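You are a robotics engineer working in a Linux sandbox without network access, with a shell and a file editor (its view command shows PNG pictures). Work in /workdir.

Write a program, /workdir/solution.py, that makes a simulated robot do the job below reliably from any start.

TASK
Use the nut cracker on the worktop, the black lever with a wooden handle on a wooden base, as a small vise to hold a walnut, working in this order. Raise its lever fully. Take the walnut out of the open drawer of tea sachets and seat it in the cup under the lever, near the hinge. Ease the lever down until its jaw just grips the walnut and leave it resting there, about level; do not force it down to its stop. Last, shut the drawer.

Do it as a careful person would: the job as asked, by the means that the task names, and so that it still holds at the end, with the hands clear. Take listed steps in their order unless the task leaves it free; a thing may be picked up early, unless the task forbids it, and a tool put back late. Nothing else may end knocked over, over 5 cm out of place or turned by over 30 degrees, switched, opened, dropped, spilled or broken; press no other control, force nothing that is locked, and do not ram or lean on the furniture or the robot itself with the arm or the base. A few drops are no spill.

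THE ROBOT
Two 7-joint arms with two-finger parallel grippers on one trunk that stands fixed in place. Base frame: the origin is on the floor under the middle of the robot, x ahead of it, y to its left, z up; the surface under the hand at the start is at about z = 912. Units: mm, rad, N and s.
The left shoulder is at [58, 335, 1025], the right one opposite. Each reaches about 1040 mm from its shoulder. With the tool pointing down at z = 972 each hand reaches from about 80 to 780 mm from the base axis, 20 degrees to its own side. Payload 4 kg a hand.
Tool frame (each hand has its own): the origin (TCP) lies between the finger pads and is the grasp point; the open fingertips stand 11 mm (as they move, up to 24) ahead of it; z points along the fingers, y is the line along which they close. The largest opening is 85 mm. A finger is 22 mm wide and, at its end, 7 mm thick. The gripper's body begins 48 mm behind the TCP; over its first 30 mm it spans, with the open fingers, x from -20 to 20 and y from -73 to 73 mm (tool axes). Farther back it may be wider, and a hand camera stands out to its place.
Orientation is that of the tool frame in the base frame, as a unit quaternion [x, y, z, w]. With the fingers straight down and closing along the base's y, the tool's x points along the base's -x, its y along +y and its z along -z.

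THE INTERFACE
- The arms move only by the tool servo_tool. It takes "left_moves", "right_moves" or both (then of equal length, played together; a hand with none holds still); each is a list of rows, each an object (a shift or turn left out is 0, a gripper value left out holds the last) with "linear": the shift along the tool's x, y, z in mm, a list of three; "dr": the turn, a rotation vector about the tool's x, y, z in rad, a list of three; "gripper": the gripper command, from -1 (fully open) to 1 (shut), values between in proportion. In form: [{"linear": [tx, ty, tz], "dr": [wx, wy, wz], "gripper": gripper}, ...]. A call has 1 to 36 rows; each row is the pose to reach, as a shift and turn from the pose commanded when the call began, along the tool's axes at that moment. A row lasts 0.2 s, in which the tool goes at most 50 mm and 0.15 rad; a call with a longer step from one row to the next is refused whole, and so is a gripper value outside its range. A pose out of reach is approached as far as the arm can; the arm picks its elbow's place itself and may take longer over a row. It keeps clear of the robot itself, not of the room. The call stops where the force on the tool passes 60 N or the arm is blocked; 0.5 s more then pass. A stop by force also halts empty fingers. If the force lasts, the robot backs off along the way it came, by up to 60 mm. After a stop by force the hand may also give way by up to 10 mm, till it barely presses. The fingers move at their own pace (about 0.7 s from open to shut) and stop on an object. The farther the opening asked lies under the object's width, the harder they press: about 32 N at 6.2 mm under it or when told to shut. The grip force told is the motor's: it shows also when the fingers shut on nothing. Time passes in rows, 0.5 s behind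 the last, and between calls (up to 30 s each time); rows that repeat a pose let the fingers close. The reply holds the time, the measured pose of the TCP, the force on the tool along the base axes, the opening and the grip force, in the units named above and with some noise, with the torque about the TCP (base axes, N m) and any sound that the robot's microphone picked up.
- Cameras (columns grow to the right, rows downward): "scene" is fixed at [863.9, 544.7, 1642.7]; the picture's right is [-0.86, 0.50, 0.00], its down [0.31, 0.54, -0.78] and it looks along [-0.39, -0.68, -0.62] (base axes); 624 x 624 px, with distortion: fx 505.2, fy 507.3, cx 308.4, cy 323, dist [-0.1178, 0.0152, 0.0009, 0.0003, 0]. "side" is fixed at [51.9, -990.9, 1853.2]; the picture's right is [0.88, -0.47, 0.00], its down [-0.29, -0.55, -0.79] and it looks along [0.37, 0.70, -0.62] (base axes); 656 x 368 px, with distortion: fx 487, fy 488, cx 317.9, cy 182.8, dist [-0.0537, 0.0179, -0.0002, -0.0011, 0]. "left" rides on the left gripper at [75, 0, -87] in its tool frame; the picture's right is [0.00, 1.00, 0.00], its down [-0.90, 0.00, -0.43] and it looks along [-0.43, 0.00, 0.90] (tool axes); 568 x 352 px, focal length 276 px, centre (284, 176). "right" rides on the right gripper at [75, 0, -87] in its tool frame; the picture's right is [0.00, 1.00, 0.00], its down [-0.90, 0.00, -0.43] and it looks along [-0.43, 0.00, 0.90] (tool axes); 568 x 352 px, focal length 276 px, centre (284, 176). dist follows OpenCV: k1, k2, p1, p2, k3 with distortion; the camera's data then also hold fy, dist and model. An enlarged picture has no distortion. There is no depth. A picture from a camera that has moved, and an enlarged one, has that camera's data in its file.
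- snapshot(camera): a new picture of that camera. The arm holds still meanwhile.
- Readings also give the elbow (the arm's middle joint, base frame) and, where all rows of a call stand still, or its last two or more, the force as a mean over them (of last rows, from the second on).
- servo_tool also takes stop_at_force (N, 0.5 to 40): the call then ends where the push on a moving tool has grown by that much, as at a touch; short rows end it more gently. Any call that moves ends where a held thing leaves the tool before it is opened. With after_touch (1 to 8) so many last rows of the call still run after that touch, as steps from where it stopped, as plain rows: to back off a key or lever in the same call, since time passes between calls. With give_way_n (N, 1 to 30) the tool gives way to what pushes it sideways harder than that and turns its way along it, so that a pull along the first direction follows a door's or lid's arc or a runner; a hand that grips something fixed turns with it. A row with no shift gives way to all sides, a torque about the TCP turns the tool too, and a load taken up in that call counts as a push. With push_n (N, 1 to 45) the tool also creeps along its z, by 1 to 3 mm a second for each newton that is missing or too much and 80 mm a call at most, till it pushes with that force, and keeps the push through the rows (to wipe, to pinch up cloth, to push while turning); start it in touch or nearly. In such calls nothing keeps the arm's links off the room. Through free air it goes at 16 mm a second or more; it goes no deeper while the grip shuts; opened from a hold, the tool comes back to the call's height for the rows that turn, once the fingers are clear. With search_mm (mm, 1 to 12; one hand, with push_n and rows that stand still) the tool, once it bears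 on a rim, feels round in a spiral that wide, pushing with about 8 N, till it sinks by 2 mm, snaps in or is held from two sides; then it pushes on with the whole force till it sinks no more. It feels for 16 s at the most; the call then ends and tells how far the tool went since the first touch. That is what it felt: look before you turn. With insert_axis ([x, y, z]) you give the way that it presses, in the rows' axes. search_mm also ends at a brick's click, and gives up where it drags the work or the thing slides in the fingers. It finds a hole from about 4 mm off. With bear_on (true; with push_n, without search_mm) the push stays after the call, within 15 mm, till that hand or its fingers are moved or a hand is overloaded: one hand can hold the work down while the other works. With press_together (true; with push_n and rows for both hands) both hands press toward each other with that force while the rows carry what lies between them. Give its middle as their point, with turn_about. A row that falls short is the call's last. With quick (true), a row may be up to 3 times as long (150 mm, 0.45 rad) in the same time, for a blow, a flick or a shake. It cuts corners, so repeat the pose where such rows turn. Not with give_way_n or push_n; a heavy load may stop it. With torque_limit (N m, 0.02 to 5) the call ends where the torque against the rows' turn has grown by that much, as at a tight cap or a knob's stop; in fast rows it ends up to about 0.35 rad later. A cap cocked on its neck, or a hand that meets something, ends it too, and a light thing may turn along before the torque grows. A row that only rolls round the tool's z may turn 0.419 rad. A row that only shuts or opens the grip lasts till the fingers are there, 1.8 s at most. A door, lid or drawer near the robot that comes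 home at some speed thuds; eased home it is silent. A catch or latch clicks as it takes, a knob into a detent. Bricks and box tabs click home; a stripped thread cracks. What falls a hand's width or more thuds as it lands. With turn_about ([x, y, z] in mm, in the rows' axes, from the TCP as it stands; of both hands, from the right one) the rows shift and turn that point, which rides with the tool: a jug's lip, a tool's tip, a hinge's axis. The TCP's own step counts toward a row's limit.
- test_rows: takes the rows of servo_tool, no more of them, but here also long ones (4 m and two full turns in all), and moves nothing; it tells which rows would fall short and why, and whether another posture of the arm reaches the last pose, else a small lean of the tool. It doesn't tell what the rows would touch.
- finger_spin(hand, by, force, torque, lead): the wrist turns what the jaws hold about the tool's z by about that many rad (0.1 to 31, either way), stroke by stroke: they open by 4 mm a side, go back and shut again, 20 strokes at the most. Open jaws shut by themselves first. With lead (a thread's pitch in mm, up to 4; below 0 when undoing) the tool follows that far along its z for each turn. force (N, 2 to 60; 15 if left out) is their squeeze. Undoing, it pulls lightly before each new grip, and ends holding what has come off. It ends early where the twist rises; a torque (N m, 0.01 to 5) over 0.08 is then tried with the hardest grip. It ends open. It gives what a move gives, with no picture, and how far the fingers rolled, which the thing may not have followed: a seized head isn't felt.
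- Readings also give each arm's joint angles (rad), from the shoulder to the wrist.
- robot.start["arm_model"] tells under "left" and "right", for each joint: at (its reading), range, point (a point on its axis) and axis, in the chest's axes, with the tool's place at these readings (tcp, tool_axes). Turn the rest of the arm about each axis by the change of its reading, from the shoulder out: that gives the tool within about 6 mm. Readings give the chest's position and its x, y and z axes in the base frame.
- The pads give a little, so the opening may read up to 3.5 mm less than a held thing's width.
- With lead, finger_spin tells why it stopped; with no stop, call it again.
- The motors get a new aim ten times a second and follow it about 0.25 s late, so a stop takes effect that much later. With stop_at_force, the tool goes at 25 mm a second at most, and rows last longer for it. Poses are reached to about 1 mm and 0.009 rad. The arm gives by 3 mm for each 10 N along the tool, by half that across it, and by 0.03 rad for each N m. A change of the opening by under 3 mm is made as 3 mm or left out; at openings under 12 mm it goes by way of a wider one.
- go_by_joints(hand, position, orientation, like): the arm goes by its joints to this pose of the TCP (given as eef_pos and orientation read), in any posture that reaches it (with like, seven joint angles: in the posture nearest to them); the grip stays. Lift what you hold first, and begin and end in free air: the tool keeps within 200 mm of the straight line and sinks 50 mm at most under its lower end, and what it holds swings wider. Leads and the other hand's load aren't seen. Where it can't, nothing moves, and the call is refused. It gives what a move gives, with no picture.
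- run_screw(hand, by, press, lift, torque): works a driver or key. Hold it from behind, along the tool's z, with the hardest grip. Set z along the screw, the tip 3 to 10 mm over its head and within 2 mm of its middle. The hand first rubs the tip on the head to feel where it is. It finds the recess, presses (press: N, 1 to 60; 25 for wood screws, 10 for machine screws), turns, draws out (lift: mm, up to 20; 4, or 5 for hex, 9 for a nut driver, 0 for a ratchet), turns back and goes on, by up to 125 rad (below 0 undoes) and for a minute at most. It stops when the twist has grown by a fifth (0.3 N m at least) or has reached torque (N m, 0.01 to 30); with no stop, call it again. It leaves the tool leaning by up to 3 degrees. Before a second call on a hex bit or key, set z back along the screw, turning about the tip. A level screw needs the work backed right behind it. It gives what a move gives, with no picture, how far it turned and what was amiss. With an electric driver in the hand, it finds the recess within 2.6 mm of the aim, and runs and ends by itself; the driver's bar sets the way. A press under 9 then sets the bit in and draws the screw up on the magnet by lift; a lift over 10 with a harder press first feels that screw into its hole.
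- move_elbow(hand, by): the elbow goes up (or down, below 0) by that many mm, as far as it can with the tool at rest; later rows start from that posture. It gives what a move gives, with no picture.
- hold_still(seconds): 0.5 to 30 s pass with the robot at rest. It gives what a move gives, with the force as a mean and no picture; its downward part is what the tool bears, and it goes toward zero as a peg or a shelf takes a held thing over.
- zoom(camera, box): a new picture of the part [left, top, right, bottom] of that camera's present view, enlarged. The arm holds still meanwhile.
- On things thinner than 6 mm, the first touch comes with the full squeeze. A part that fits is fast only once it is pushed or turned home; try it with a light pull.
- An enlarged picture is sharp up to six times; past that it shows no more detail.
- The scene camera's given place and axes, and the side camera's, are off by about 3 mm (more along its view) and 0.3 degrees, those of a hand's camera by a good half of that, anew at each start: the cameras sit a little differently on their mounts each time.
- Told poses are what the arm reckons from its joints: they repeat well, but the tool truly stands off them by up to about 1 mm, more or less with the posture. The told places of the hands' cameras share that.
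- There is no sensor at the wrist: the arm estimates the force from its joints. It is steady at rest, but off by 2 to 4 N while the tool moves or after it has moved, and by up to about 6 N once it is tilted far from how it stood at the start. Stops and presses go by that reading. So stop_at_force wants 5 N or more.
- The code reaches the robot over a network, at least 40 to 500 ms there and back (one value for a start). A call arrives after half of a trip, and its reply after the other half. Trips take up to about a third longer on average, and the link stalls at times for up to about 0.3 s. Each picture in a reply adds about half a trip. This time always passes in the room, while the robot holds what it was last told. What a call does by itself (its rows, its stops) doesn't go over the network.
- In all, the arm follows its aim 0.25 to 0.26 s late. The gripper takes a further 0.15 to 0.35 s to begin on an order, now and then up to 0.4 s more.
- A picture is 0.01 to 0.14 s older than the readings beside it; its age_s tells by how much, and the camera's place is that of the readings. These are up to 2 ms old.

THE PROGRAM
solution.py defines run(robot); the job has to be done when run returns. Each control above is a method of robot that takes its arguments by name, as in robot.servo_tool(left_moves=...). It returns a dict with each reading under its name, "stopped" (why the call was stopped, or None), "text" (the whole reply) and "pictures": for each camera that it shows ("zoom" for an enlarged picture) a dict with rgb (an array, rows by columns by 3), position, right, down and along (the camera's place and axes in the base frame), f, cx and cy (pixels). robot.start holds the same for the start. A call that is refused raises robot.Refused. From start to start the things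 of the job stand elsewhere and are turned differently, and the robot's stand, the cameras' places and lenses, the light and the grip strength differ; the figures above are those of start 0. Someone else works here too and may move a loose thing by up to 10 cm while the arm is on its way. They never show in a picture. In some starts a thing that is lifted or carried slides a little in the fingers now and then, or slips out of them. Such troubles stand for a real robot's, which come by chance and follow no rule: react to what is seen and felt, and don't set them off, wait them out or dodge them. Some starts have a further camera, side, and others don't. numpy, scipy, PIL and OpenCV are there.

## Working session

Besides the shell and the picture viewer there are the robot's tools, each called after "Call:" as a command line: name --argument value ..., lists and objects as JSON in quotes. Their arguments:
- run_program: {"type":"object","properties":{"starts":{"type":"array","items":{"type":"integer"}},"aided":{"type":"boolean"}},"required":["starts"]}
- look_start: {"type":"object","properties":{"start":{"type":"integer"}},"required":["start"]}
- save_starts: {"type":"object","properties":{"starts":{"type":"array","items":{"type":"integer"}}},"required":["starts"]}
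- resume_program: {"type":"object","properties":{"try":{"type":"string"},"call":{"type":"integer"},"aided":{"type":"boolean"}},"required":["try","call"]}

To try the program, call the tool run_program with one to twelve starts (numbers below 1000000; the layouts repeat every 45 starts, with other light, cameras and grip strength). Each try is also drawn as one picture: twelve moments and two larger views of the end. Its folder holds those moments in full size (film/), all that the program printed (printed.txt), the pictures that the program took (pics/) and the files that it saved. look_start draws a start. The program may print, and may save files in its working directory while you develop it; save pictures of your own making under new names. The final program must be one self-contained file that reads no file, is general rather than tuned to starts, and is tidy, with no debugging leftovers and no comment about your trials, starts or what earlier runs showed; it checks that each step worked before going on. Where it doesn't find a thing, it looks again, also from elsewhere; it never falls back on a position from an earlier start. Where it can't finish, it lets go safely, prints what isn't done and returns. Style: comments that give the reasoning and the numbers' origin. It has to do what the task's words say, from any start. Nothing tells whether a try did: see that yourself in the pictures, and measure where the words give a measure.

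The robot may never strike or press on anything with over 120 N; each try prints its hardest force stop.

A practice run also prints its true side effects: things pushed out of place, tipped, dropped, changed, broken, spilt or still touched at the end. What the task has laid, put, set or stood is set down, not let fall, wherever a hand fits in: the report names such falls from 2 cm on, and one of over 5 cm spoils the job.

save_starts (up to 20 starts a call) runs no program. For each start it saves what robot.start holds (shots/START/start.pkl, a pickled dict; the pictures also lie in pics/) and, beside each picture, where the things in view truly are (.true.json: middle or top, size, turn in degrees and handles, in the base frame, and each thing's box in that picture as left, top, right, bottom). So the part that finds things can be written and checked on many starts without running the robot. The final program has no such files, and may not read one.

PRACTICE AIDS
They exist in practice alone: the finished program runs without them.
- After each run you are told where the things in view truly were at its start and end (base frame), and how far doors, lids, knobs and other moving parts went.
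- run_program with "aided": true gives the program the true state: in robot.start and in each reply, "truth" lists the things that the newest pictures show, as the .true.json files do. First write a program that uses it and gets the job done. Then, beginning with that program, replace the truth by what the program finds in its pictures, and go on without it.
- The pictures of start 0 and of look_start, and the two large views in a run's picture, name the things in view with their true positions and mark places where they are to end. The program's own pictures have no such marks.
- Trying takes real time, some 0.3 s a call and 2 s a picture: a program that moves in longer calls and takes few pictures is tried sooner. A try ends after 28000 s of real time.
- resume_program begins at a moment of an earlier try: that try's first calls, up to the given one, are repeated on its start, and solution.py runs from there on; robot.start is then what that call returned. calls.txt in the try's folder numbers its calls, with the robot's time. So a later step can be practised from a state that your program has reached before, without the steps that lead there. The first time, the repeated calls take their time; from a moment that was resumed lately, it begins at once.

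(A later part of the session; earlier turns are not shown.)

```bash
cd /workdir; ls; ls dev; cat dev/aided.py
```

```text
dev
pics
runs
shots
solution.py
start0
aided.py
base.py
cal.py
dv.py
gs.py
kin.py
lib.py
m_left.png
m_right.png
m_scene.png
m_side.png
mont.py
o.png
see.py
t1.py
t2.py
t3.py
tab.py
tc.py
tf.py
tw.py
import json
import numpy as np
from scipy.spatial.transform import Rotation as Rot
U=np.array([1,-1,0])/2**.5; V=np.array([1,1,0])/2**.5; UP=Z=np.array([0,0,1.])
def K(p): p=np.array(p); return np.round([p@U,p@V,p[2]],1).tolist()
def unit(v): return v/np.linalg.norm(v)
def frame(z,x):
    z=unit(z); x=unit(x-z*(x@z))
    return np.stack([x,np.cross(z,x),z],1)
def tip(w): return 11+13*np.sqrt(max(0,1-(w/85)**2))
CAM=np.array([75,0,-87.]); CAM_TILT=np.arctan2(0.432,0.902)
def view(target,direction,dist,up):
    C=frame(direction,up); R=C@Rot.from_rotvec([0,CAM_TILT,0]).as_matrix()
    return target-C[:,2]*dist-R@CAM,R
def leaning(toward,t,roll=0):
    t,roll=np.radians([t,roll])
    return frame(np.sin(t)*toward-np.cos(t)*UP,np.cos(t)*toward+np.sin(t)*UP)@Rot.from_rotvec([0,0,roll]).as_matrix()
def boxpts(x0,x1,y0,y1,z0,z1,s=10):
    g=[np.linspace(a,b,max(2,int(np.ceil((b-a)/s))+1)) for a,b in((x0,x1),(y0,y1),(z0,z1))]
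    X=np.stack(np.meshgrid(*g,indexing='ij'),-1); m=np.ones(X.shape[:3],bool); m[1:-1,1:-1,1:-1]=False
    return X[m]
def cyl(r,z0,z1):
    a=np.linspace(0,2*np.pi,16,endpoint=False); zs=np.arange(z0,z1+1,15)
    return np.array([[r*np.cos(t),r*np.sin(t),z] for t in a for z in zs])
def handpts(w):
    t=tip(w); F=[];Bd=[]
    for s in(1,-1):
        f=np.r_[boxpts(-11,11,w/2,w/2+7,t-8,t),boxpts(-11,11,w/2,w/2+14,t-40,t-7)]; F.append(f*[1,s,1])
        for k in np.linspace(0,1,6):
            y=(w/2+20)*(1-k)+70*k; z=(t-42)*(1-k)+(-78)*k
            Bd.append(boxpts(-19,19,y-1,y,z-1,z,20)*[1,s,1])
    Bd+=[boxpts(-20,20,-70,70,-100,-78),boxpts(-30,30,-38,38,-90,-60),cyl(40,-145,-85),cyl(45,-330,-145),boxpts(-50,-28,-20,20,-125,-85),boxpts(62,97,-14,14,-116,-81),boxpts(35,77,-46,46,-168,-140)]
    return np.concatenate(F),np.concatenate(Bd)
BOX=np.array([[-171,400,113,123,740,824],[-171,400,-123,-113,740,824],[-171,-163,-123,123,740,824],[-191,-172,-137,137,730,837],[39,700,-2000,2000,868,912],[78,700,-2000,2000,824,912]],float)
def clear(P):
    d=np.maximum(BOX[None,:,0::2]-P[:,None],P[:,None]-BOX[None,:,1::2])
    return (np.linalg.norm(np.maximum(d,0),axis=-1)+np.minimum(d.max(-1),0)).min()

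SH=np.array([60,-335,1025.])
def posture(p,R):
    w=p-309*R[:,2]-SH; d=min(np.linalg.norm(w),733)
    q1=np.arctan2(w[1],w[0]); q4=np.arccos(np.clip((d*d-421**2-314**2)/(2*421*314),-1,1))
    q2=np.arctan2(np.hypot(w[0],w[1]),w[2])-np.arctan2(314*np.sin(q4),421+314*np.cos(q4))
    e=(Rot.from_euler('ZY',[q1,q2+q4]).inv()*Rot.from_matrix(R)).as_euler('ZYZ')
    return [q1,q2,0,q4,-e[0],e[1],(2*np.pi-e[2])%(2*np.pi)-np.pi]

import builtins
LOG=open('out.txt','w') if __name__!='aided' else None
def print(*a): builtins.print(*a,file=LOG); LOG.flush()
class Rig:
    def __init__(s,robot): s.r=robot; s.last=robot.start; s.T={}; s.log=[]; s.note(robot.start); s.n=0
    def note(s,r):
        for t in r.get('truth',[]): s.T[t['name']]=t
    def pose(s,h): return np.array(s.last[h+'_eef_pos']),Rot.from_quat(s.last[h+'_orientation']).as_matrix()
    def move(s,h,poses,width=None,step=35,turn=0.13,hold=0,tag='',**k):
        pa,Ra=s.pose(h); pts=[]
        for p,R in poses:
            w=Rot.from_matrix(Ra.T@R).as_rotvec()
            n=int(max(1,np.ceil(np.linalg.norm(p-pa)/step),np.ceil(np.linalg.norm(w)/turn)))
            pts+=[(pa+(p-pa)*i/n,Ra@Rot.from_rotvec(w*i/n).as_matrix()) for i in range(1,n+1)]
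            pa,Ra=p,R
        pts+=pts[-1:]*hold
        p0,R0=s.pose(h)
        for c in range(0,len(pts),36):
            rows=[{'linear':(R0.T@(p-p0)).tolist(),'dr':Rot.from_matrix(R0.T@R).as_rotvec().tolist()} for p,R in pts[c:c+36]]
            if width is not None: rows[0]['gripper']=float(np.clip(1-2*width/85,-1,1))
            s.last=s.r.servo_tool(**{h+'_moves':rows},**k)
            p0,R0=pts[c:c+36][-1]
            if c+36>=len(pts) or s.last['stopped'] or 'reach' in s.last['text']: s.show(h,tag,p0)
            if s.last['stopped']: break
        return s.last
    def hop(s,p,R,tag='hop'):
        q=posture(p,R)
        try: s.last=s.r.go_by_joints(hand='right',position=p.tolist(),orientation=Rot.from_matrix(R).as_quat().tolist(),like=[float(x) for x in q])
        except s.r.Refused as e: print('REFUSED',tag,e); return s.move('right',[(p,R)],tag=tag)
        s.show('right','J'+tag,p)
    def grip(s,h,w,tag='grip'): return s.move(h,[s.pose(h)],width=w,hold=1,tag=tag)
    def show(s,h,tag,pa):
        r=s.last
        extra=[l for l in r['text'].split('\n') if not l.startswith(('t:','left_','right_','chest','right joints','left joints','hardest','stops so','stopped in'))]
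        f=lambda v,n=0:' '.join(f'{x:.{n}f}' for x in v)
        print(f"{tag:8s} t{r['t']:.0f} p[{f(K(r[h+'_eef_pos']))}] e{np.linalg.norm(np.array(r[h+'_eef_pos'])-pa):.1f} F[{f(K(r[h+'_wrist_force']),1)}] w{r[h+'_width']}/{r[h+'_grip_force']} q[{f(r[h+'_joint angles'],1)}] el[{f(K(r[h+'_elbow']))}]",r['stopped'] or '',extra or '')
    def snap(s,cam,tag,box=None):
        r=s.r.zoom(camera=cam,box=box) if box else s.r.snapshot(camera=cam)
        s.note(r); pic=list(r['pictures'].values())[0]
        s.log.append(dict(tag=tag,cam=cam,position=np.array(pic['position']).tolist(),f=pic['f'],truth=dict(s.T),seen=[t['name'] for t in r.get('truth',[])],pose=[x.tolist() for x in s.pose(cam)] if cam in('left','right') else None,width=s.last.get(cam+'_width')))
        json.dump(s.log,open('log.json','w'))
        L=s.T['nut cracker lever']
        print('  snap',tag,'piv',K(L['pivot']),L['now'],'wal',K(s.T['walnut']['centre']),s.T['walnut'].get('tilt'),'dr',s.T['toaster drawer']['now'])
    def cracker(s):
        L=s.T['nut cracker lever']; b=unit(np.array(L['axis'])); return np.array(L['pivot']),np.cross(b,UP),b,L['now']

def run(robot):
    g=Rig(robot); h='right'
    def lev(al,r,off=0):
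        al=np.radians(al); return piv+r*(-np.cos(al)*a+np.sin(al)*Z)+off*(np.sin(al)*a+np.cos(al)*Z)
    def fork(al):
        t=np.radians(np.interp(al,[28,80],[20,0])); al=np.radians(al)
        return frame(b*np.cos(t)-np.sin(t)*(np.sin(al)*a+np.cos(al)*Z),np.cos(al)*a-np.sin(al)*Z)
    def fk(x,off,back=0):
        R=fork(x); return lev(x,195)+off*R[:,1]*np.sign(R[:,1]@(a+Z))-R[:,2]*(tip(40)-18+back),R
    def sideview(al): return view(piv-70*a+(30+0.8*max(al,0))*Z,b-0.55*Z-0.2*a,300,a)
    D=np.array(g.T['toaster drawer']['centre']); D[2]=0
    piv,a,b,al=g.cracker()
    lp,lR=g.pose('left')
    g.last=robot.go_by_joints(hand='left',position=[365,255,1335],orientation=Rot.from_matrix(leaning(unit(np.array([1,-0.1,0])),12,180)).as_quat().tolist(),like=[0.25,0,0,0.9,0,2.0,2.9]); g.show('left','park',np.array([365,255,1335]))
    look=view(piv-110*a-40*Z,0.35*a-Z,340,a)
    g.hop(*look,tag='look'); g.snap(h,'look')
    piv,a,b,al=g.cracker()
    R=leaning(a,56); G=lev(al,225)-R[:,2]*(tip(24)-9)
    g.move(h,[(G-R[:,2]*70+30*Z,R)],width=50,tag='pre'); g.snap(h,'prelever')
    piv,a,b,al=g.cracker(); G=lev(al,225)-R[:,2]*(tip(24)-9)
    g.move(h,[(G-R[:,2]*35,R),(G,R)],step=15,tag='at')
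    g.grip(h,19)
    arc=[]
    for x in np.linspace(al,30,12)[1:]:
        R=leaning(a,56-(x-al)); arc.append((lev(x,225)-R[:,2]*(tip(24)-9),R))
    g.move(h,arc,tag='lift')
    g.grip(h,50)
    p,R=g.pose(h)
    g.move(h,[(p-R[:,2]*45-10*a,R),(p-R[:,2]*45-10*a-100*b,R)],tag='off'); g.hop(*sideview(29),tag='side'); g.grip(h,85); g.snap(h,'side29')
    piv,a,b,al=g.cracker()
    g.move(h,[fk(al,0,70)],width=40,tag='prefork')
    g.move(h,[fk(al,0)],step=20,tag='fork')
    g.move(h,[fk(x,8) for x in np.linspace(al,70,12)],tag='up')
    g.move(h,[fk(x,8) for x in np.linspace(70,81,11)[1:]],hold=2,tag='up2')
    g.move(h,[fk(79,8),fk(80,0),fk(80,0,70)],step=25,tag='off'); g.hop(*sideview(80),tag='side'); g.grip(h,85); g.snap(h,'side80')
    piv,a,b,al=g.cracker()
    # to the drawer
    via=(piv-260*a-60*b+130*Z,leaning(unit(a+b),30))
    dl=view(D+751*Z-35*U+10*V,0.05*U+0.03*V-Z,350,unit(0.25*U+V))
    g.hop(*via,tag='via'); g.hop(*dl,tag='drawer'); g.grip(h,85); g.snap(h,'drawer'); g.snap(h,'drawerz',[124,77,444,275])
    W=np.array(g.T['walnut']['centre'])
    M=np.stack([U,V,Z],1); best=None
    F,Bd=handpts(50)
    for az in range(-10,81,10):
        for t in range(45,61,5):
            for roll in range(-20,21,10):
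                R=leaning(np.sin(np.radians(az))*U+np.cos(np.radians(az))*V,t,roll)
                if abs(R[2,1])>0.18: continue
                p=W-R[:,2]*(tip(32)-8)
                low=(F@R.T+p)[:,2].min()-(tip(32)-tip(50))*abs(R[2,2]); p=p+Z*max(3,754.5-low)
                if np.linalg.norm(p-309*R[:,2]-[58,-335,1025])>705: continue
                cf=clear((F@R.T+p-D)@M); cb=clear((Bd@R.T+p-D)@M)
                sc=min(cf+5,cb,20)-0.1*abs(t-45)-10*abs(R[2,1])
                if best is None or sc>best[0]: best=(sc,p,R,(az,t,roll,round(cf),round(cb),round(p[2]-W[2]+R[2,2]*(tip(32)-8),1)))
    _,G,R,info=best; print('grasp',info,np.round(posture(G,R),1))
    g.move(h,[(G-R[:,2]*90+40*Z,R)],width=50,tag='pre'); g.snap(h,'prewal'); 
    W2=np.array(g.T['walnut']['centre']); G=G+W2-W
    g.move(h,[(G-R[:,2]*45+8*Z,R)],step=20,tag='near'); g.snap(h,'nearwal')
    g.move(h,[(G,R)],step=10,tag='at',stop_at_force=10)
    g.grip(h,22); g.snap(h,'held')
    p,R=g.pose(h); inhand=R.T@(np.array(g.T['walnut']['centre'])-p); print('inhand',inhand.round(1))
    piv,a,b,al=g.cracker()
    Rp=Rot.from_rotvec(Z*np.arctan2(np.cross(R[:,1],-b)@Z,R[:,1]@-b)).as_matrix()@R
    def yawed(k): return Rot.from_rotvec(k*Rot.from_matrix(Rp@R.T).as_rotvec()).as_matrix()@R
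    def at(w,R): return w-R@inhand,R
    w1=D-25*U+min(max((W-D)@V,-40),40)*V+860*Z; w2=w1+95*Z
    Rm=yawed(0.2)
    w3=D+130*U+955*Z-30*V
    cup=piv-45*a; cup[2]=950.5
    w4=w3+V*((cup-w3)@V+110)
    g.move(h,[(p-R[:,2]*15+20*Z,R),at(w1,R),at(w2,R)],step=20,tag='out'); g.snap(h,'out')
    g.move(h,[at(w3,Rm),at(w4+10*Z,yawed(0.7)),at(cup-80*a+30*Z,Rp)],step=25,tag='carry'); g.snap(h,'precup')
    p,R=g.pose(h); inhand=R.T@(np.array(g.T['walnut']['centre'])-p); print('inhand',inhand.round(1))
    piv,a,b,al=g.cracker(); cup=piv-45*a; cup[2]=950.5
    g.move(h,[at(cup+22*Z,Rp)],step=15,tag='over'); g.snap(h,'over')
    g.move(h,[at(cup+9*Z,Rp)],step=5,tag='d0');g.move(h,[at(cup-1*Z,Rp)],step=1,stop_at_force=5,tag='down'); g.snap(h,'down')
    g.grip(h,g.last['right_width']+4); robot.hold_still(seconds=0.5); g.grip(h,46)
    p,R=g.pose(h)
    g.move(h,[(p+6*Z-5*a,R),(p+25*Z-60*R[:,2],R)],step=15,tag='off'); g.snap(h,'placed')
    p,R=g.pose(h)
    g.move(h,[(p-60*a-130*b+60*Z,R)],tag='off',width=60); g.hop(*sideview(80),tag='side'); g.grip(h,85); g.snap(h,'side80b')
    piv,a,b,al=g.cracker()
    g.move(h,[fk(al,0,70)],width=40,tag='prefork')
    g.move(h,[fk(al,0)],step=20,tag='fork')
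    g.move(h,[fk(x,-8) for x in np.linspace(al,28,16)],tag='down')
    g.move(h,[fk(28,0),fk(28,0,70)],step=25,tag='off'); g.hop(*sideview(28),tag='side'); g.grip(h,85); g.snap(h,'side28')
    piv,a,b,al=g.cracker()
    R=leaning(a,30)
    def push(x,off=0): return lev(x,220,12+off)+11*R[:,0]-24*R[:,2],R
    g.hop(push(al,25)[0]-100*b,R,tag='beside')
    g.move(h,[push(al,25)],width=0,tag='prepush'); g.snap(h,'prepush')
    g.move(h,[push(x) for x in np.linspace(al,8,8)],hold=2,tag='push')
    g.move(h,[push(x) for x in np.linspace(8,-3,25)[1:]],stop_at_force=6,tag='ease'); g.snap(h,'pushing')
    p,R=g.pose(h)
    g.move(h,[(p+40*Z,R),(p+80*Z-100*b,R)],width=60,tag='off'); g.hop(*sideview(0),tag='side'); g.grip(h,85); g.snap(h,'side0')
    # drawer
    g.hop(*via,tag='via')
    dv=view(D+790*Z-50*U,0.45*U+0.3*V-Z,340,unit(0.7*U+V))
    g.hop(*dv,tag='dview'); g.grip(h,85); g.snap(h,'dview')
    def dp(du,t,up=0):
        R=leaning(unit(U+0.6*V),t,180); return D+du*U-92*V+(795+up)*Z-24*R[:,2],R
    g.hop(*dp(-240,35,130),tag='above')
    g.move(h,[dp(-240,35)],width=0,tag='predr')
    g.move(h,[dp(-185,35)],step=5,tag='touch',hold=2)
    g.move(h,[dp(25,50)],step=14,tag='shut',hold=2)
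    g.move(h,[dp(48,50)],step=3,stop_at_force=12,tag='home0');g.move(h,[dp(68,50)],step=1,stop_at_force=12,tag='home'); g.snap(h,'home')
    p,R=g.pose(h)
    g.move(h,[(p-80*U+20*Z,R),(p-160*U+180*Z,R)],width=85,tag='off'); g.hop(*dv,tag='dview'); g.snap(h,'shut')
```

```bash
cd /workdir; cat dev/see.py
```

```text
import cv2
import numpy as np
from scipy.spatial import ConvexHull
from scipy.spatial.transform import Rotation

X, Y, Z = np.eye(3)
WORKTOP = 912.0

def unit(v):
    return np.asarray(v, float) / np.linalg.norm(v, axis=-1, keepdims=True)

def turn(axis, degrees):
    return Rotation.from_rotvec(unit(axis) * np.radians(degrees)).as_matrix()

def box(x0, x1, y0, y1, z0, z1, bevel=0.0):
    corners = np.array([[x, y, z] for x in (x0, x1) for y in (y0, y1) for z in (z0, z1)], float)
    inward = np.sign(corners.mean(0) - corners) * bevel
    return np.concatenate([corners + inward * (1 - axis) for axis in (X, Y, Z)]) if bevel else corners

def ring(n):
    angle = np.arange(n) * 2 * np.pi / n
    return np.stack([np.cos(angle), np.sin(angle)], 1)

def fingertip(width):
    return 11 + 13 * np.sqrt(max(0.0, 1 - (width / 85) ** 2))

def finger_solids(width):
    end, inner = fingertip(width), width / 2
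    pad = np.r_[box(-11, 11, inner, inner + 7, end - 8, end), box(-11, 11, inner, inner + 14, end - 40, end - 14)]
    link = np.r_[box(-19, 19, inner - 2, inner + 24, end - 45, end - 36), box(-20, 20, 5, 73, -65, -60)]
    return [part * [1, side, 1] for side in (1, -1) for part in (pad, link)]

BRIGHT, RED, YELLOW = np.diag([0.4, 1, 1])
WARM = (RED + YELLOW) / 2 ** 0.5

class View:
    def __init__(self, picture, fingers=()):
        rgb = np.asarray(picture["rgb"], np.float32)
        f = picture["f"]
        lens = np.array([[f, 0, picture["cx"] - 0.5], [0, picture.get("fy", f), picture["cy"] - 0.5], [0, 0, 1]])
        r, g, b = cv2.split(np.log(cv2.GaussianBlur(rgb, (0, 0), 1.0) + 5))
        self.colour = cv2.merge([(r + g + b) / 3, r - g, g - b])
        if picture.get("dist") is not None:
            wider = lens * [0.9, 0.9, 1]
            maps = cv2.initUndistortRectifyMap(lens, np.array(picture["dist"], float), None, wider, r.shape[::-1], cv2.CV_32FC1)
            self.colour, lens = cv2.remap(self.colour, *maps, cv2.INTER_LINEAR, borderValue=(np.nan,) * 3), wider
        self.eye = np.array(picture["position"], float)
        self.matrix = lens @ np.array([picture["right"], picture["down"], picture["along"]], float)
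        self.focal = lens[0, 0]
        hidden = np.zeros(r.shape, np.uint8)
        for solid in fingers:
            outline = cv2.convexHull(self.pixels(solid).round().astype(np.int32))
            cv2.fillConvexPoly(hidden, outline, 1)
            cv2.polylines(hidden, [outline], True, 1, int(2 * 2.5 * self.focal / 120))
        self.colour[hidden > 0] = np.nan

    def pixels(self, points):
        h = (points - self.eye) @ self.matrix.T
        return h[..., :2] / np.maximum(h[..., 2:], 1.0)

    def rays(self, pixels):
        return unit(np.concatenate([pixels, np.ones_like(pixels[..., :1])], -1) @ np.linalg.inv(self.matrix).T)

    def at(self, pixels):
        flat = np.float32(pixels).reshape(-1, pixels.shape[-2], 2)
        return cv2.remap(self.colour, flat, None, cv2.INTER_LINEAR, borderValue=(np.nan,) * 3).reshape(pixels.shape[:-1] + (3,))

class Thing:
    def __init__(self, *state):
        self.state = np.array(state, float)
        self.origin, self.axes, self.joint = np.r_[state[:2], WORKTOP], turn(Z, state[2]), state[3]
        self.rear, self.left = self.axes[:, 0], self.axes[:, 1]
    def shifted(self, change):
        return type(self)(*(self.state + change))
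    def point(self, *local):
        return self.origin + np.squeeze(np.array(local, float)) @ self.axes.T

class Pads(Thing):
    def __init__(self, tcp, axes, state=(0, 0, 0)):
        self.tcp, self.axes, self.state = tcp, axes, np.array(state, float)
        self.origin = tcp + axes @ self.state
    def shifted(self, change):
        return Pads(self.tcp, self.axes, self.state + change)
    def solids(self):
        d=self.d
        return [(part * [1, side, 1], quality) for side in (1, -1) for part, quality in
                ((box(d['x0'], d['x1'], d['y'], d['y']+0.1, d['z0'], d['z1']), -BRIGHT), (box(11.5, 11.6, d['y0'], d['y1'], d['t0'], 9.2), BRIGHT))]
    d=dict(x0=-10,x1=11.6,y=42.7,z0=-28,z1=9.2,y0=43.6,y1=49.4,t0=-27.4)

class Cracker(Thing):
    PIVOT = 63.0
    def lever(self, local):
        return np.array(local, float) @ turn(Y, self.joint).T + self.PIVOT * Z
    def solids(self):
        d=self.d
        handle = [[x, d['hr'] * c, d['hr'] * s] for x in (d['h0'], d['h1']) for c, s in ring(16)]
        return [(box(d['b0'], d['b1'], -d['bw'], d['bw'], 0, d['bz'], 2.5), WARM),
                (box(d['c0'], d['c1'], -d['cw'], d['cw'], 17, d['cz'], 3), -BRIGHT),
                (box(d['k0'], d['k1'], d['ki'], d['ko'], 18, d['kz'], 2), -BRIGHT),
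                (box(d['k0'], d['k1'], -d['ko'], -d['ki'], 18, d['kz'], 2), -BRIGHT),
                (self.lever(box(d['h1'], 10, -d['lw'], d['lw'], d['l0'], d['l1'], 1.5)), -BRIGHT),
                (self.lever(handle), BRIGHT)]
    d=dict(hr=12.6,h0=-252,h1=-152,b0=-262,b1=32,bw=49.5,bz=19,c0=-66,c1=-23,cw=21,cz=32,k0=-16,k1=15.5,ki=14,ko=21.5,kz=75,lw=10.5,l0=-7,l1=7)
    MIDDLE = np.array([-115., 0, 0])
    def contrasts(self):
        run = np.linspace(-200, 15, 6)
        bar = [self.lever([-r, 0, 0]) for r in (0, 45, 90, 135)]
        handle = [self.lever([-r, 0, 0]) for r in (170, 192, 214, 236)]
        return [(WARM / 0.35, [([x, 38, 19], [x, 75, 0]) for x in run]),
                (WARM / 0.35, [([x, -38, 19], [x, -75, 0]) for x in run]),
                (WARM / 0.35, [([18, y, 19], [x, y, 0]) for x in (55, 80) for y in (-38, 38)]),
                (BRIGHT / 0.35, [([x, y, 0], [x, y / 6, 30]) for x in (-55, -30, 0) for y in (-75, 75)]),
                (BRIGHT / 0.35, [([x, y, 0], p) for p, x, y in zip(bar, run[::-1], (75, -75, 75, -75))]),
                (BRIGHT / 0.35, list(zip(handle, bar[::-1])))]

class Drawer(Thing):
    MIDDLE = np.array([-100., 0, 0])
    def solids(self):
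        out = -self.joint * X; d=self.d
        return [(box(d['f0'], d['f1'], -d['fw'], d['fw'], -180, d['fz'], 1.5) + out, -WARM),
                (box(d['f1'], 500, 113, d['wo'], -165, d['wz']) + out, BRIGHT),
                (box(d['f1'], 500, -d['wo'], -113, -165, d['wz']) + out, BRIGHT),
                (box(d['f1'], d['f1']+10, -113, 113, -165, d['wz']) + out, None),
                (box(d['f1'], 500, -113, 113, -170, -163) + out, None),
                (box(0, 600, -600, 600, -38, -1), None),
                (box(d['s'], 600, -600, 600, -1, 0), -WARM)]
    d=dict(f0=20.5,f1=40,fw=139,fz=-75,wo=123,wz=-96,s=28.5)
    def contrasts(self):
        rows = np.array([72, 118, 153, 199]) - self.joint
        across = (-120, -60, 0, 60, 120)
        return [(RED / 0.6, [([x, 15, -162], [x, 57, -162]) for x in rows]),
                (RED / 0.8, [([x, -57, -162], [x, 85, -162]) for x in rows]),
                (YELLOW / 0.7, [([x, 72, -162], [x, -72, -162]) for x in rows]),
                (WARM / 1.0, [([60 - self.joint, y * 0.8, -96], [30 - self.joint, y, -78]) for y in across]),
                (WARM / 0.3, [([16, 3 * y, 0], [50, 3 * y, 0]) for y in across])]

def search(views, guess, span, swing, allowed=None, step=7.0):
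    n = int(2 * span / step) + 1
    corner = guess.point(guess.MIDDLE) - [span, span, 0]
    tests = [(quality, np.array(pairs, float) - guess.MIDDLE) for quality, pairs in guess.contrasts()]
    images = [[np.float32(view.colour @ quality) for quality, _ in tests] for view in views]
    def probe(view, image, point):
        warp = view.matrix @ np.stack([step * X, step * Y, corner + point - view.eye], 1)
        return cv2.warpPerspective(image, warp, (n, n), flags=cv2.WARP_INVERSE_MAP | cv2.INTER_NEAREST, borderValue=np.nan)
    def mark(view, image, pairs):
        gap = np.array([probe(view, image, p) - probe(view, image, q) for p, q in pairs])
        seen = np.isfinite(gap)
        return (np.where(seen, gap.clip(-1, 1), 0).sum(0) / np.maximum(seen.sum(0), 0.6 * len(pairs))).clip(0.02)
    headings, scores = guess.state[2] + np.arange(-swing, swing + 1, 5), []
    for heading in headings:
        axes = turn(Z, heading)
        per_view = [np.prod([mark(view, image, pairs @ axes.T) for image, (_, pairs) in zip(own, tests)], 0) ** (2 / len(tests))
                    for view, own in zip(views, images)]
        scores.append(cv2.GaussianBlur(np.sum(per_view, 0), (0, 0), 0.8))
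    scores = np.array(scores)
    if allowed:
        scores *= allowed(corner + step * np.dstack([*np.meshgrid(range(n), range(n)), np.zeros((n, n))]))
    found = []
    for _ in range(6):
        k, row, column = np.unravel_index(scores.argmax(), scores.shape)
        origin = corner + step * np.array([column, row, 0]) - turn(Z, headings[k]) @ guess.MIDDLE
        found.append((type(guess)(*origin[:2], headings[k], guess.joint), scores[k, row, column]))
        scores[np.abs(headings - headings[k]) <= 20, max(row - 5, 0):row + 6, max(column - 5, 0):column + 6] = 0
    return found

def depth_to(solid, eye, rays):
    faces = ConvexHull(solid).equations
    slope = rays @ faces[:, :3].T
    reach = -(faces[:, :3] @ eye + faces[:, 3]) / np.where(np.abs(slope) < 1e-9, 1e-9, slope)
    enter, leave = np.where(slope < 0, reach, 0).max(-1), np.where(slope < 0, np.inf, reach).min(-1)
    return np.where(enter < leave, enter, np.inf)

def outline(view, thing):
    solids = [(thing.point(solid), quality) for solid, quality in thing.solids()]
    corners = np.concatenate([solid for solid, _ in solids])
    found, first = [], 0
    for own, (solid, quality) in enumerate(solids):
        first += len(solid)
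        if quality is None:
            continue
        hull = ConvexHull(solid)
        spacing = np.linalg.norm(solid.mean(0) - view.eye) / 70
        facing = hull.equations @ np.r_[view.eye, 1] > 0
        for face, beside in zip(hull.simplices[facing], hull.neighbors[facing]):
            for k in np.flatnonzero(~facing[beside]):
                i, j = np.delete(face, k)
                normal = unit(np.cross(solid[i] - view.eye, solid[j] - view.eye))
                normal *= np.sign(normal @ (solid[i] - solid.mean(0)))
                n = round(np.linalg.norm(solid[i] - solid[j]) / spacing)
                found += [(own, first - len(solid) + i, first - len(solid) + j, (t + 0.5) / n, *normal, *quality) for t in range(n)]
    found = np.array(found)
    owner, ends, part = found[:, 0], found[:, 1:3].astype(int), found[:, 3:4]
    normals, qualities = found[:, 4:7], found[:, 7:]
    def place(other):
        corners = other.point(np.concatenate([solid for solid, _ in other.solids()]))
        return corners[ends[:, 0]] * (1 - part) + corners[ends[:, 1]] * part
    points = place(thing)
    distance = np.linalg.norm(points - view.eye, axis=1)
    keep = np.isfinite(view.at(view.pixels(points))[:, 0])
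    for other, (solid, quality) in enumerate(solids):
        alike = (qualities == quality).all(1) if quality is not None else False
        for side in (-2, 2):
            depth = depth_to(solid, view.eye, unit(points + side * normals - view.eye))
            keep &= (owner == other) | ~((depth < distance - 5) | (np.isfinite(depth) & alike))
    return (lambda other: place(other)[keep]), normals[keep], qualities[keep], distance[keep] / view.focal, owner[keep]

def edge_strength(view, points, normals, qualities, size, offsets):
    steps = offsets[:, None] + [-1.25, 1.25]
    colours = view.at(view.pixels(points[:, None] + steps.ravel()[:, None] * (size[:, None] * normals)[:, None]))
    profile = np.einsum("pok,pk->po", colours, qualities).reshape(len(points), -1, 2)
    return np.tanh(np.nan_to_num(profile[..., 0] - profile[..., 1]).clip(0) / 0.25)

def settle(strength, offsets, lever, doubt, spread, change=None):
    change = np.zeros(len(doubt)) if change is None else change
    for _ in range(12):
        pull = strength * np.exp(-0.5 * ((offsets - (lever @ change)[:, None]) / spread) ** 2)
        total = pull.sum(1) + 1e-9
        weight = total / (total + 0.15)
        change = np.linalg.solve(lever.T * weight @ lever + np.diag(1 / np.square(doubt)), lever.T @ (weight * (pull @ offsets) / total))
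    return change

def fit(view, thing, doubt=(20, 20, 8, 8), spreads=(8, 4, 2, 1.2)):
    for spread in spreads:
        place, normals, qualities, size, owner = outline(view, thing)
        if len(size) < 40:
            return thing, 0.0
        points = place(thing)
        lever = np.stack([((place(thing.shifted(0.1 * e)) - points) * normals).sum(1) / (0.1 * size) for e in np.eye(len(doubt))], 1)
        offsets = np.arange(-3.5 * spread, 3.5 * spread + 0.1, 0.5)
        strength = edge_strength(view, points, normals, qualities, size, offsets) ** 3
        change = settle(strength, offsets, lever, doubt, spread)
        thing = thing.shifted(change)
    met = edge_strength(view, place(thing), normals, qualities, size, np.arange(-1, 1.1, 0.5)).max(1)
    return thing, (met / 0.6).clip(0, 1).mean()

NUT = 15.5
def shell_likeness(colour):
    light, red, yellow = np.moveaxis(colour, -1, 0)
    return 0.6 * light - 4 * (0.48 - red).clip(0) - 1.2 * (red - 0.75).clip(0) - 1.5 * (red - yellow - 0.15).clip(0)

def spokes(view, places, radii, count):
    ahead = unit(places - view.eye)
    across = unit(np.cross(ahead, view.matrix[1] - view.matrix[2] * (view.matrix[1] @ view.matrix[2])))
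    disc = np.stack([across, np.cross(ahead, across)], -2)
    points = places[:, None, None] + radii[:, None] * (ring(count) @ disc)[:, :, None]
    colours = view.at(view.pixels(points.reshape(len(places), -1, 3))).reshape(points.shape)
    return colours, disc

def mean_seen(values, axis, least):
    seen = np.isfinite(values)
    return np.where(seen, values, 0).sum(axis) / np.maximum(seen.sum(axis), least)

def find_walnut(view, places):
    colours, _ = spokes(view, places, np.array([4.0, 8.0, 11.0, 18.5, 21.0]), 24)
    like, (_, red, yellow) = shell_likeness(colours), np.moveaxis(colours[:, :, :3], -1, 0)
    inside = np.sort(like[..., :3].reshape(len(places), -1))[:, 12, None]
    brown = np.where(np.isfinite(red), (red > 0.27) & (yellow > 0.25) & (red - yellow < 0.4), np.nan)
    score = mean_seen(np.tanh((inside - like[..., 3:].mean(-1)) / 0.2), 1, 14) * mean_seen(brown, (1, 2), 54) ** 2
    k = score.argmax()
    offsets = np.arange(-8, 8.1, 0.5)
    colours, disc = spokes(view, places[k:k + 1], NUT + np.arange(-9, 9.1, 0.5), 48)
    like = shell_likeness(colours)
    strength = np.tanh(np.nan_to_num(like[0, :, :-4] - like[0, :, 4:]).clip(0) / 0.4) ** 2
    c, s = ring(48).T
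    lever, change = np.stack([c, s, np.ones(48), c * c - s * s, 2 * c * s], 1), None
    for spread in (3, 2, 1.5):
        change = settle(strength, offsets, lever, (3, 3, 0.15, 0.3, 0.3), spread, change)
    return places[k] + change[:2] @ disc[0], score[k], score, change
```

```bash
cd /workdir; cat dev/lib.py; cat dev/dv.py; cat dev/tc.py; cat dev/tw.py; cat dev/tf.py
```

```text
import pickle,json,glob,numpy as np,cv2,os
U=np.array([1,-1,0])/2**.5; V=np.array([1,1,0])/2**.5; Z=np.array([0,0,1.])
def K(p): p=np.asarray(p,float); return np.stack([p@U,p@V,p[...,2]],-1)
def B(k): k=np.asarray(k,float); return k[...,0:1]*U+k[...,1:2]*V+k[...,2:3]*Z
def start(i): return pickle.load(open(f'/workdir/shots/{i}/start.pkl','rb'))
def truth(i):
    T={}
    for f in glob.glob(f'/workdir/shots/{i}/pics/*.true.json'):
        for t in json.load(open(f))['things']:
            T.setdefault(t['name'],t)
    return T
def loadpic(path):
    p=json.load(open(path.replace('.png','.json')))
    for k in('position','right','down','along','dist'):
        if k in p: p[k]=np.array(p[k],float)
    p['rgb']=cv2.imread(path)[:,:,::-1].copy()
    return p
def proj(p,X):
    d=np.asarray(X,float)-p['position']
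    z=d@p['along']; x=d@p['right']/z; y=d@p['down']/z
    if 'dist' in p and p['dist'] is not None:
        k1,k2,p1,p2,k3=p['dist']; r2=x*x+y*y; g=1+k1*r2+k2*r2**2+k3*r2**3
        x,y=x*g+2*p1*x*y+p2*(r2+2*x*x), y*g+p1*(r2+2*y*y)+2*p2*x*y
    return np.stack([p['cx']+p['f']*x,p['cy']+p.get('fy',p['f'])*y],-1)
def ray(p,px):
    px=np.asarray(px,float)
    x=(px[...,0]-p['cx'])/p['f']; y=(px[...,1]-p['cy'])/p.get('fy',p['f'])
    if 'dist' in p and p['dist'] is not None:
        k1,k2,p1,p2,k3=p['dist']; x0,y0=x,y
        for _ in range(15):
            r2=x*x+y*y; g=1+k1*r2+k2*r2**2+k3*r2**3
            x,y=(x0-2*p1*x*y-p2*(r2+2*x*x))/g,(y0-p1*(r2+2*y*y)-2*p2*x*y)/g
    d=p['along']+x[...,None]*p['right']+y[...,None]*p['down']
    return d/np.linalg.norm(d,axis=-1,keepdims=True)
def onplane(p,px,n,c):
    d=ray(p,px); t=(c-p['position']@n)/(d@n)
    return p['position']+t[...,None]*d
def tri(obs):
    A=np.zeros((3,3));b=np.zeros(3)
    for p,px in obs:
        d=ray(p,px);M=np.eye(3)-np.outer(d,d);A+=M;b+=M@p['position']
    return np.linalg.solve(A,b)
def gamma(im,g=0.6): return (255*(im/255.)**g).astype(np.uint8)
def grid(ims,cols,out=None,labels=None):
    H=max(i.shape[0] for i in ims);W=max(i.shape[1] for i in ims)
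    rows=(len(ims)+cols-1)//cols
    M=np.zeros((rows*H,cols*W,3),np.uint8)
    for k,im in enumerate(ims):
        im=np.ascontiguousarray(im)
        if labels: cv2.putText(im,str(labels[k]),(4,14),0,0.5,(255,255,0),1)
        M[k//cols*H:k//cols*H+im.shape[0],k%cols*W:k%cols*W+im.shape[1]]=im
    if out: cv2.imwrite(out,M[:,:,::-1])
    return M
def ortho(p,o,ex,ey,xr,yr,s=2,tick=20,g=0.6):
    xs=np.arange(xr[0],xr[1],1/s); ys=np.arange(yr[1],yr[0],-1/s)
    X=o+xs[None,:,None]*ex+ys[:,None,None]*ey
    m=proj(p,X).astype(np.float32)
    m[((X-p['position'])@p['along'])<1]=-10
    im=gamma(cv2.remap(p['rgb'],m[...,0]-0.5,m[...,1]-0.5,cv2.INTER_CUBIC),g)
    if tick:
        ov=im.copy()
        for x in range(int(np.ceil(xr[0]/tick))*tick,int(xr[1]),tick):
            c=int((x-xr[0])*s); cv2.line(ov,(c,0),(c,im.shape[0]),(0,255,255),1); cv2.putText(im,str(x),(c+1,10),0,0.35,(255,0,0),1);cv2.putText(ov,str(x),(c+1,10),0,0.35,(255,0,0),1)
        for y in range(int(np.ceil(yr[0]/tick))*tick,int(yr[1]),tick):
            r=int((yr[1]-y)*s); cv2.line(ov,(0,r),(im.shape[1],r),(0,255,255),1); cv2.putText(im,str(y),(1,r-1),0,0.35,(255,0,0),1);cv2.putText(ov,str(y),(1,r-1),0,0.35,(255,0,0),1)
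        im=cv2.addWeighted(im,0.7,ov,0.3,0)
    return im
def runpics(d):
    L=json.load(open(glob.glob(d+'/**/log.json',recursive=True)[0]))
    fs=[f for f in sorted(glob.glob(d+'/pics/*.png')) if not os.path.basename(f).startswith('000')]
    assert len(fs)==len(L),(len(fs),len(L))
    out={}
    for f,l in zip(fs,L):
        p=loadpic(f); p.update(l); p['position']=np.array(p['position']); p['file']=f
        t=l['tag']
        while t in out: t+="'"
        out[t]=p
    return out
import sys; sys.path.insert(0,'dev')
from lib import start,truth,K,U,V,grid,gamma,runpics
import see as S
from see import *
RUNS=['007_start17']+['008_start%d'%i for i in (86,55,73,69,65,50)]
def mkview(p):
    fing=()
    if p.get('pose'):
        fing=[f@np.array(p['pose'][1]).T+p['pose'][0] for f in finger_solids(p['width'])]
    return View(p,fing)
def calrun(r):
    P=runpics('runs/'+r); p=P['look']
    f,q=fit(View(p),Pads(np.array(p['pose'][0]),np.array(p['pose'][1])),(1,1,1),(5,2.5,1.2))
    for p in P.values():
        if p.get('pose'): p['position']=p['position']-np.array(p['pose'][1])@(f.state-BIAS)
    return P
BIAS=np.zeros(3)
def tcr(T):
    L=T['nut cracker lever']; ax=np.array(L['axis']); return Cracker(*L['pivot'][:2],np.degrees(np.arctan2(ax[1],ax[0]))-90,L['now'])
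def tdr(T):
    d=T['toaster drawer']; D=np.array(d['centre'])+(43+d['now']-250)*U; return Drawer(*D[:2],-45,d['now'])
def overlay(p,things,s=2,crop=None,g=0.7,pts=None):
    v=mkview(p); im=cv2.resize(gamma(p['rgb'],g),None,fx=s,fy=s,interpolation=cv2.INTER_CUBIC)
    m=cv2.resize(np.isnan(v.colour[...,0]).astype(np.uint8),None,fx=s,fy=s,interpolation=cv2.INTER_NEAREST)
    cs,_=cv2.findContours(m,cv2.RETR_LIST,cv2.CHAIN_APPROX_NONE); cv2.drawContours(im,cs,-1,(255,0,255),1)
    for th in things:
        for sol,q in th.solids():
            px=(v.pixels(th.point(sol))+0.5)*s-0.5
            h=cv2.convexHull((px*16).clip(-1e6,1e6).astype(np.int32)); cv2.polylines(im,[h],True,(0,255,255),1,cv2.LINE_AA,4)
    if pts is not None:
        for q,c in pts: cv2.circle(im,tuple((((np.array(q)+0.5)*s-0.5)*16).astype(int)),20,c,-1,cv2.LINE_AA,4)
    if crop: im=im[crop[1]*s:crop[3]*s,crop[0]*s:crop[2]*s]
    return np.ascontiguousarray(im)
if __name__=='__main__':
    P=calrun(RUNS[int(sys.argv[1])])
    tags=sys.argv[2].split(',')
    grid([overlay(P[t],[tcr(P[t]['truth']) if t not in('drawer','drawerz','dview','prewal','shut') else tdr(P[t]['truth'])]) for t in tags],2,'dev/o.png',tags)
import sys,time; sys.path.insert(0,'dev')
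from lib import start,truth,K,U,V,grid,gamma
from see import *
def views(s,cams):
    out=[]
    for c in cams:
        fing=()
        if c in('left','right'):
            R=Rotation.from_quat(s[c+'_orientation']).as_matrix(); p=np.array(s[c+'_eef_pos'])
            fing=[f@R.T+p for f in finger_solids(s[c+'_width'])]
        out.append(View(s['pictures'][c],fing))
    return out
if __name__=='__main__':
  cams=sys.argv[1].split(',')
  for i in eval(sys.argv[2]):
    s=start(i);T=truth(i); vs=views(s,cams); t=time.time()
    piv=np.array(T['nut cracker lever']['pivot']); D=np.array(T['toaster drawer']['centre'])+43*U
    c,sc=search(vs,Cracker(615,0,0,-6),500,175); t1=time.time()-t
    d,sd=search(vs,Drawer(600,0,0,250),500,175)
    print(i,'cr',K(c.origin-piv)[:2].round(),c.state[2]+45,'%.2f'%sc,'| dr',K(d.origin-D)[:2].round(),d.state[2]+45,'%.2f'%sd,'t %.1f'%t1,flush=True)
from dv import *
import time
PP=[calrun(r) for r in RUNS]; ims=[]
for t in sys.argv[1].split(','):
    out=[]
    for P in PP:
        p=P[t]; v=mkview(p); T=p['truth']; W=np.array(T['walnut']['centre']); t0=time.time()
        if t in('drawer','drawerz','prewal','nearwal'):
            d=tdr(T); g=np.stack(np.meshgrid(np.arange(-190,60,3.),np.arange(-99,100,3.),[W[2]-912]),-1).reshape(-1,3); pl=d.point(g)
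        elif t in('placed','side80b','side28','side0'):
            d=tcr(T); g=np.stack(np.meshgrid(np.arange(-200,60,3.),np.arange(-120,120,3.),[W[2]-912]),-1).reshape(-1,3); pl=d.point(g)
        else:
            R=np.array(p['pose'][1]); o=np.array(p['pose'][0]); g=np.array([[-1.5,y,18]+k*np.array([0.81,0,0.59]) for y in(-3,-1.5,0,1.5,3) for k in np.arange(-20,20,1.5)]); pl=o+g@R.T
        w,sc,S_,ch=find_walnut(v,pl); r=unit(w-v.eye); e=W-v.eye; e=(e@r)*r-e
        far=np.linalg.norm(np.cross(pl-W,unit(W-v.eye)),axis=1)>16
        out.append('%4.1f %4.1f r%4.1f %.2f/%.2f'%(*K(e)[:2],NUT+ch[2],sc,S_[far].max() if far.any() else 0))
        c=v.pixels(W); rad=16*v.focal/np.linalg.norm(W-v.eye); M=np.array([[rad*2.2/100,0,c[0]-rad*2.2],[0,rad*2.2/100,c[1]-rad*2.2]])
        im=cv2.warpAffine(gamma(p['rgb'],0.6),M,(200,200),flags=cv2.WARP_INVERSE_MAP|cv2.INTER_CUBIC)
        _,disc=spokes(v,w[None],np.array([1.]),4); cc,ss=ring(48).T; rr=NUT+ch[2]+ch[3]*(cc*cc-ss*ss)+ch[4]*2*cc*ss
        for q in v.pixels(w+rr[:,None]*(ring(48)@disc[0])): cv2.circle(im,tuple(((q-M[:,2])/M[0,0]).round().astype(int)),1,(0,255,255),-1)
        ims.append(im)
    print('%-8s'%t,'|'.join(out))
print(time.time()-t0)
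grid(ims,len(PP),'dev/o.png')
from dv import *
import time
rng=np.random.default_rng(0)
CT=['look','prelever','side29','side80','precup','over','placed','side80b','side28','prepush','side0']; DT=['drawer','drawerz','prewal','dview']
tags=CT if sys.argv[1]=='c' else DT
PP=[calrun(r) for r in RUNS]
for t in tags:
    out=[]
    for P in PP:
        if t not in P: continue
        p=P[t]; v=mkview(p); T=(tcr if t in CT else tdr)(p['truth'])
        g=type(T)(*(T.state+rng.normal(size=4)*[4,4,2,2])); t0=time.time()
        f,q=fit(v,g); e=f.state-T.state; e[:2]=K(np.r_[e[:2],0])[:2]
        out.append('%5.1f %4.1f %4.1f %4.1f %.2f'%(*e,q))
    print('%-8s'%t,'|'.join(out))
print(time.time()-t0)
```

```bash
cd /workdir; ls runs runs/008_start86; cat runs/008_start86/*/out.txt 2>/dev/null | cut -c1-200 | head -120 || true; find runs/008_start86 -name out.txt
```

```text
runs:
004_start0
005_start0
006_start0
007_start17
008_start50
008_start55
008_start65
008_start69
008_start73
008_start86

runs/008_start86:
calls.txt
film
film.png
log.json
out.txt
pics
printed.txt
solution.py
runs/008_start86/out.txt
```

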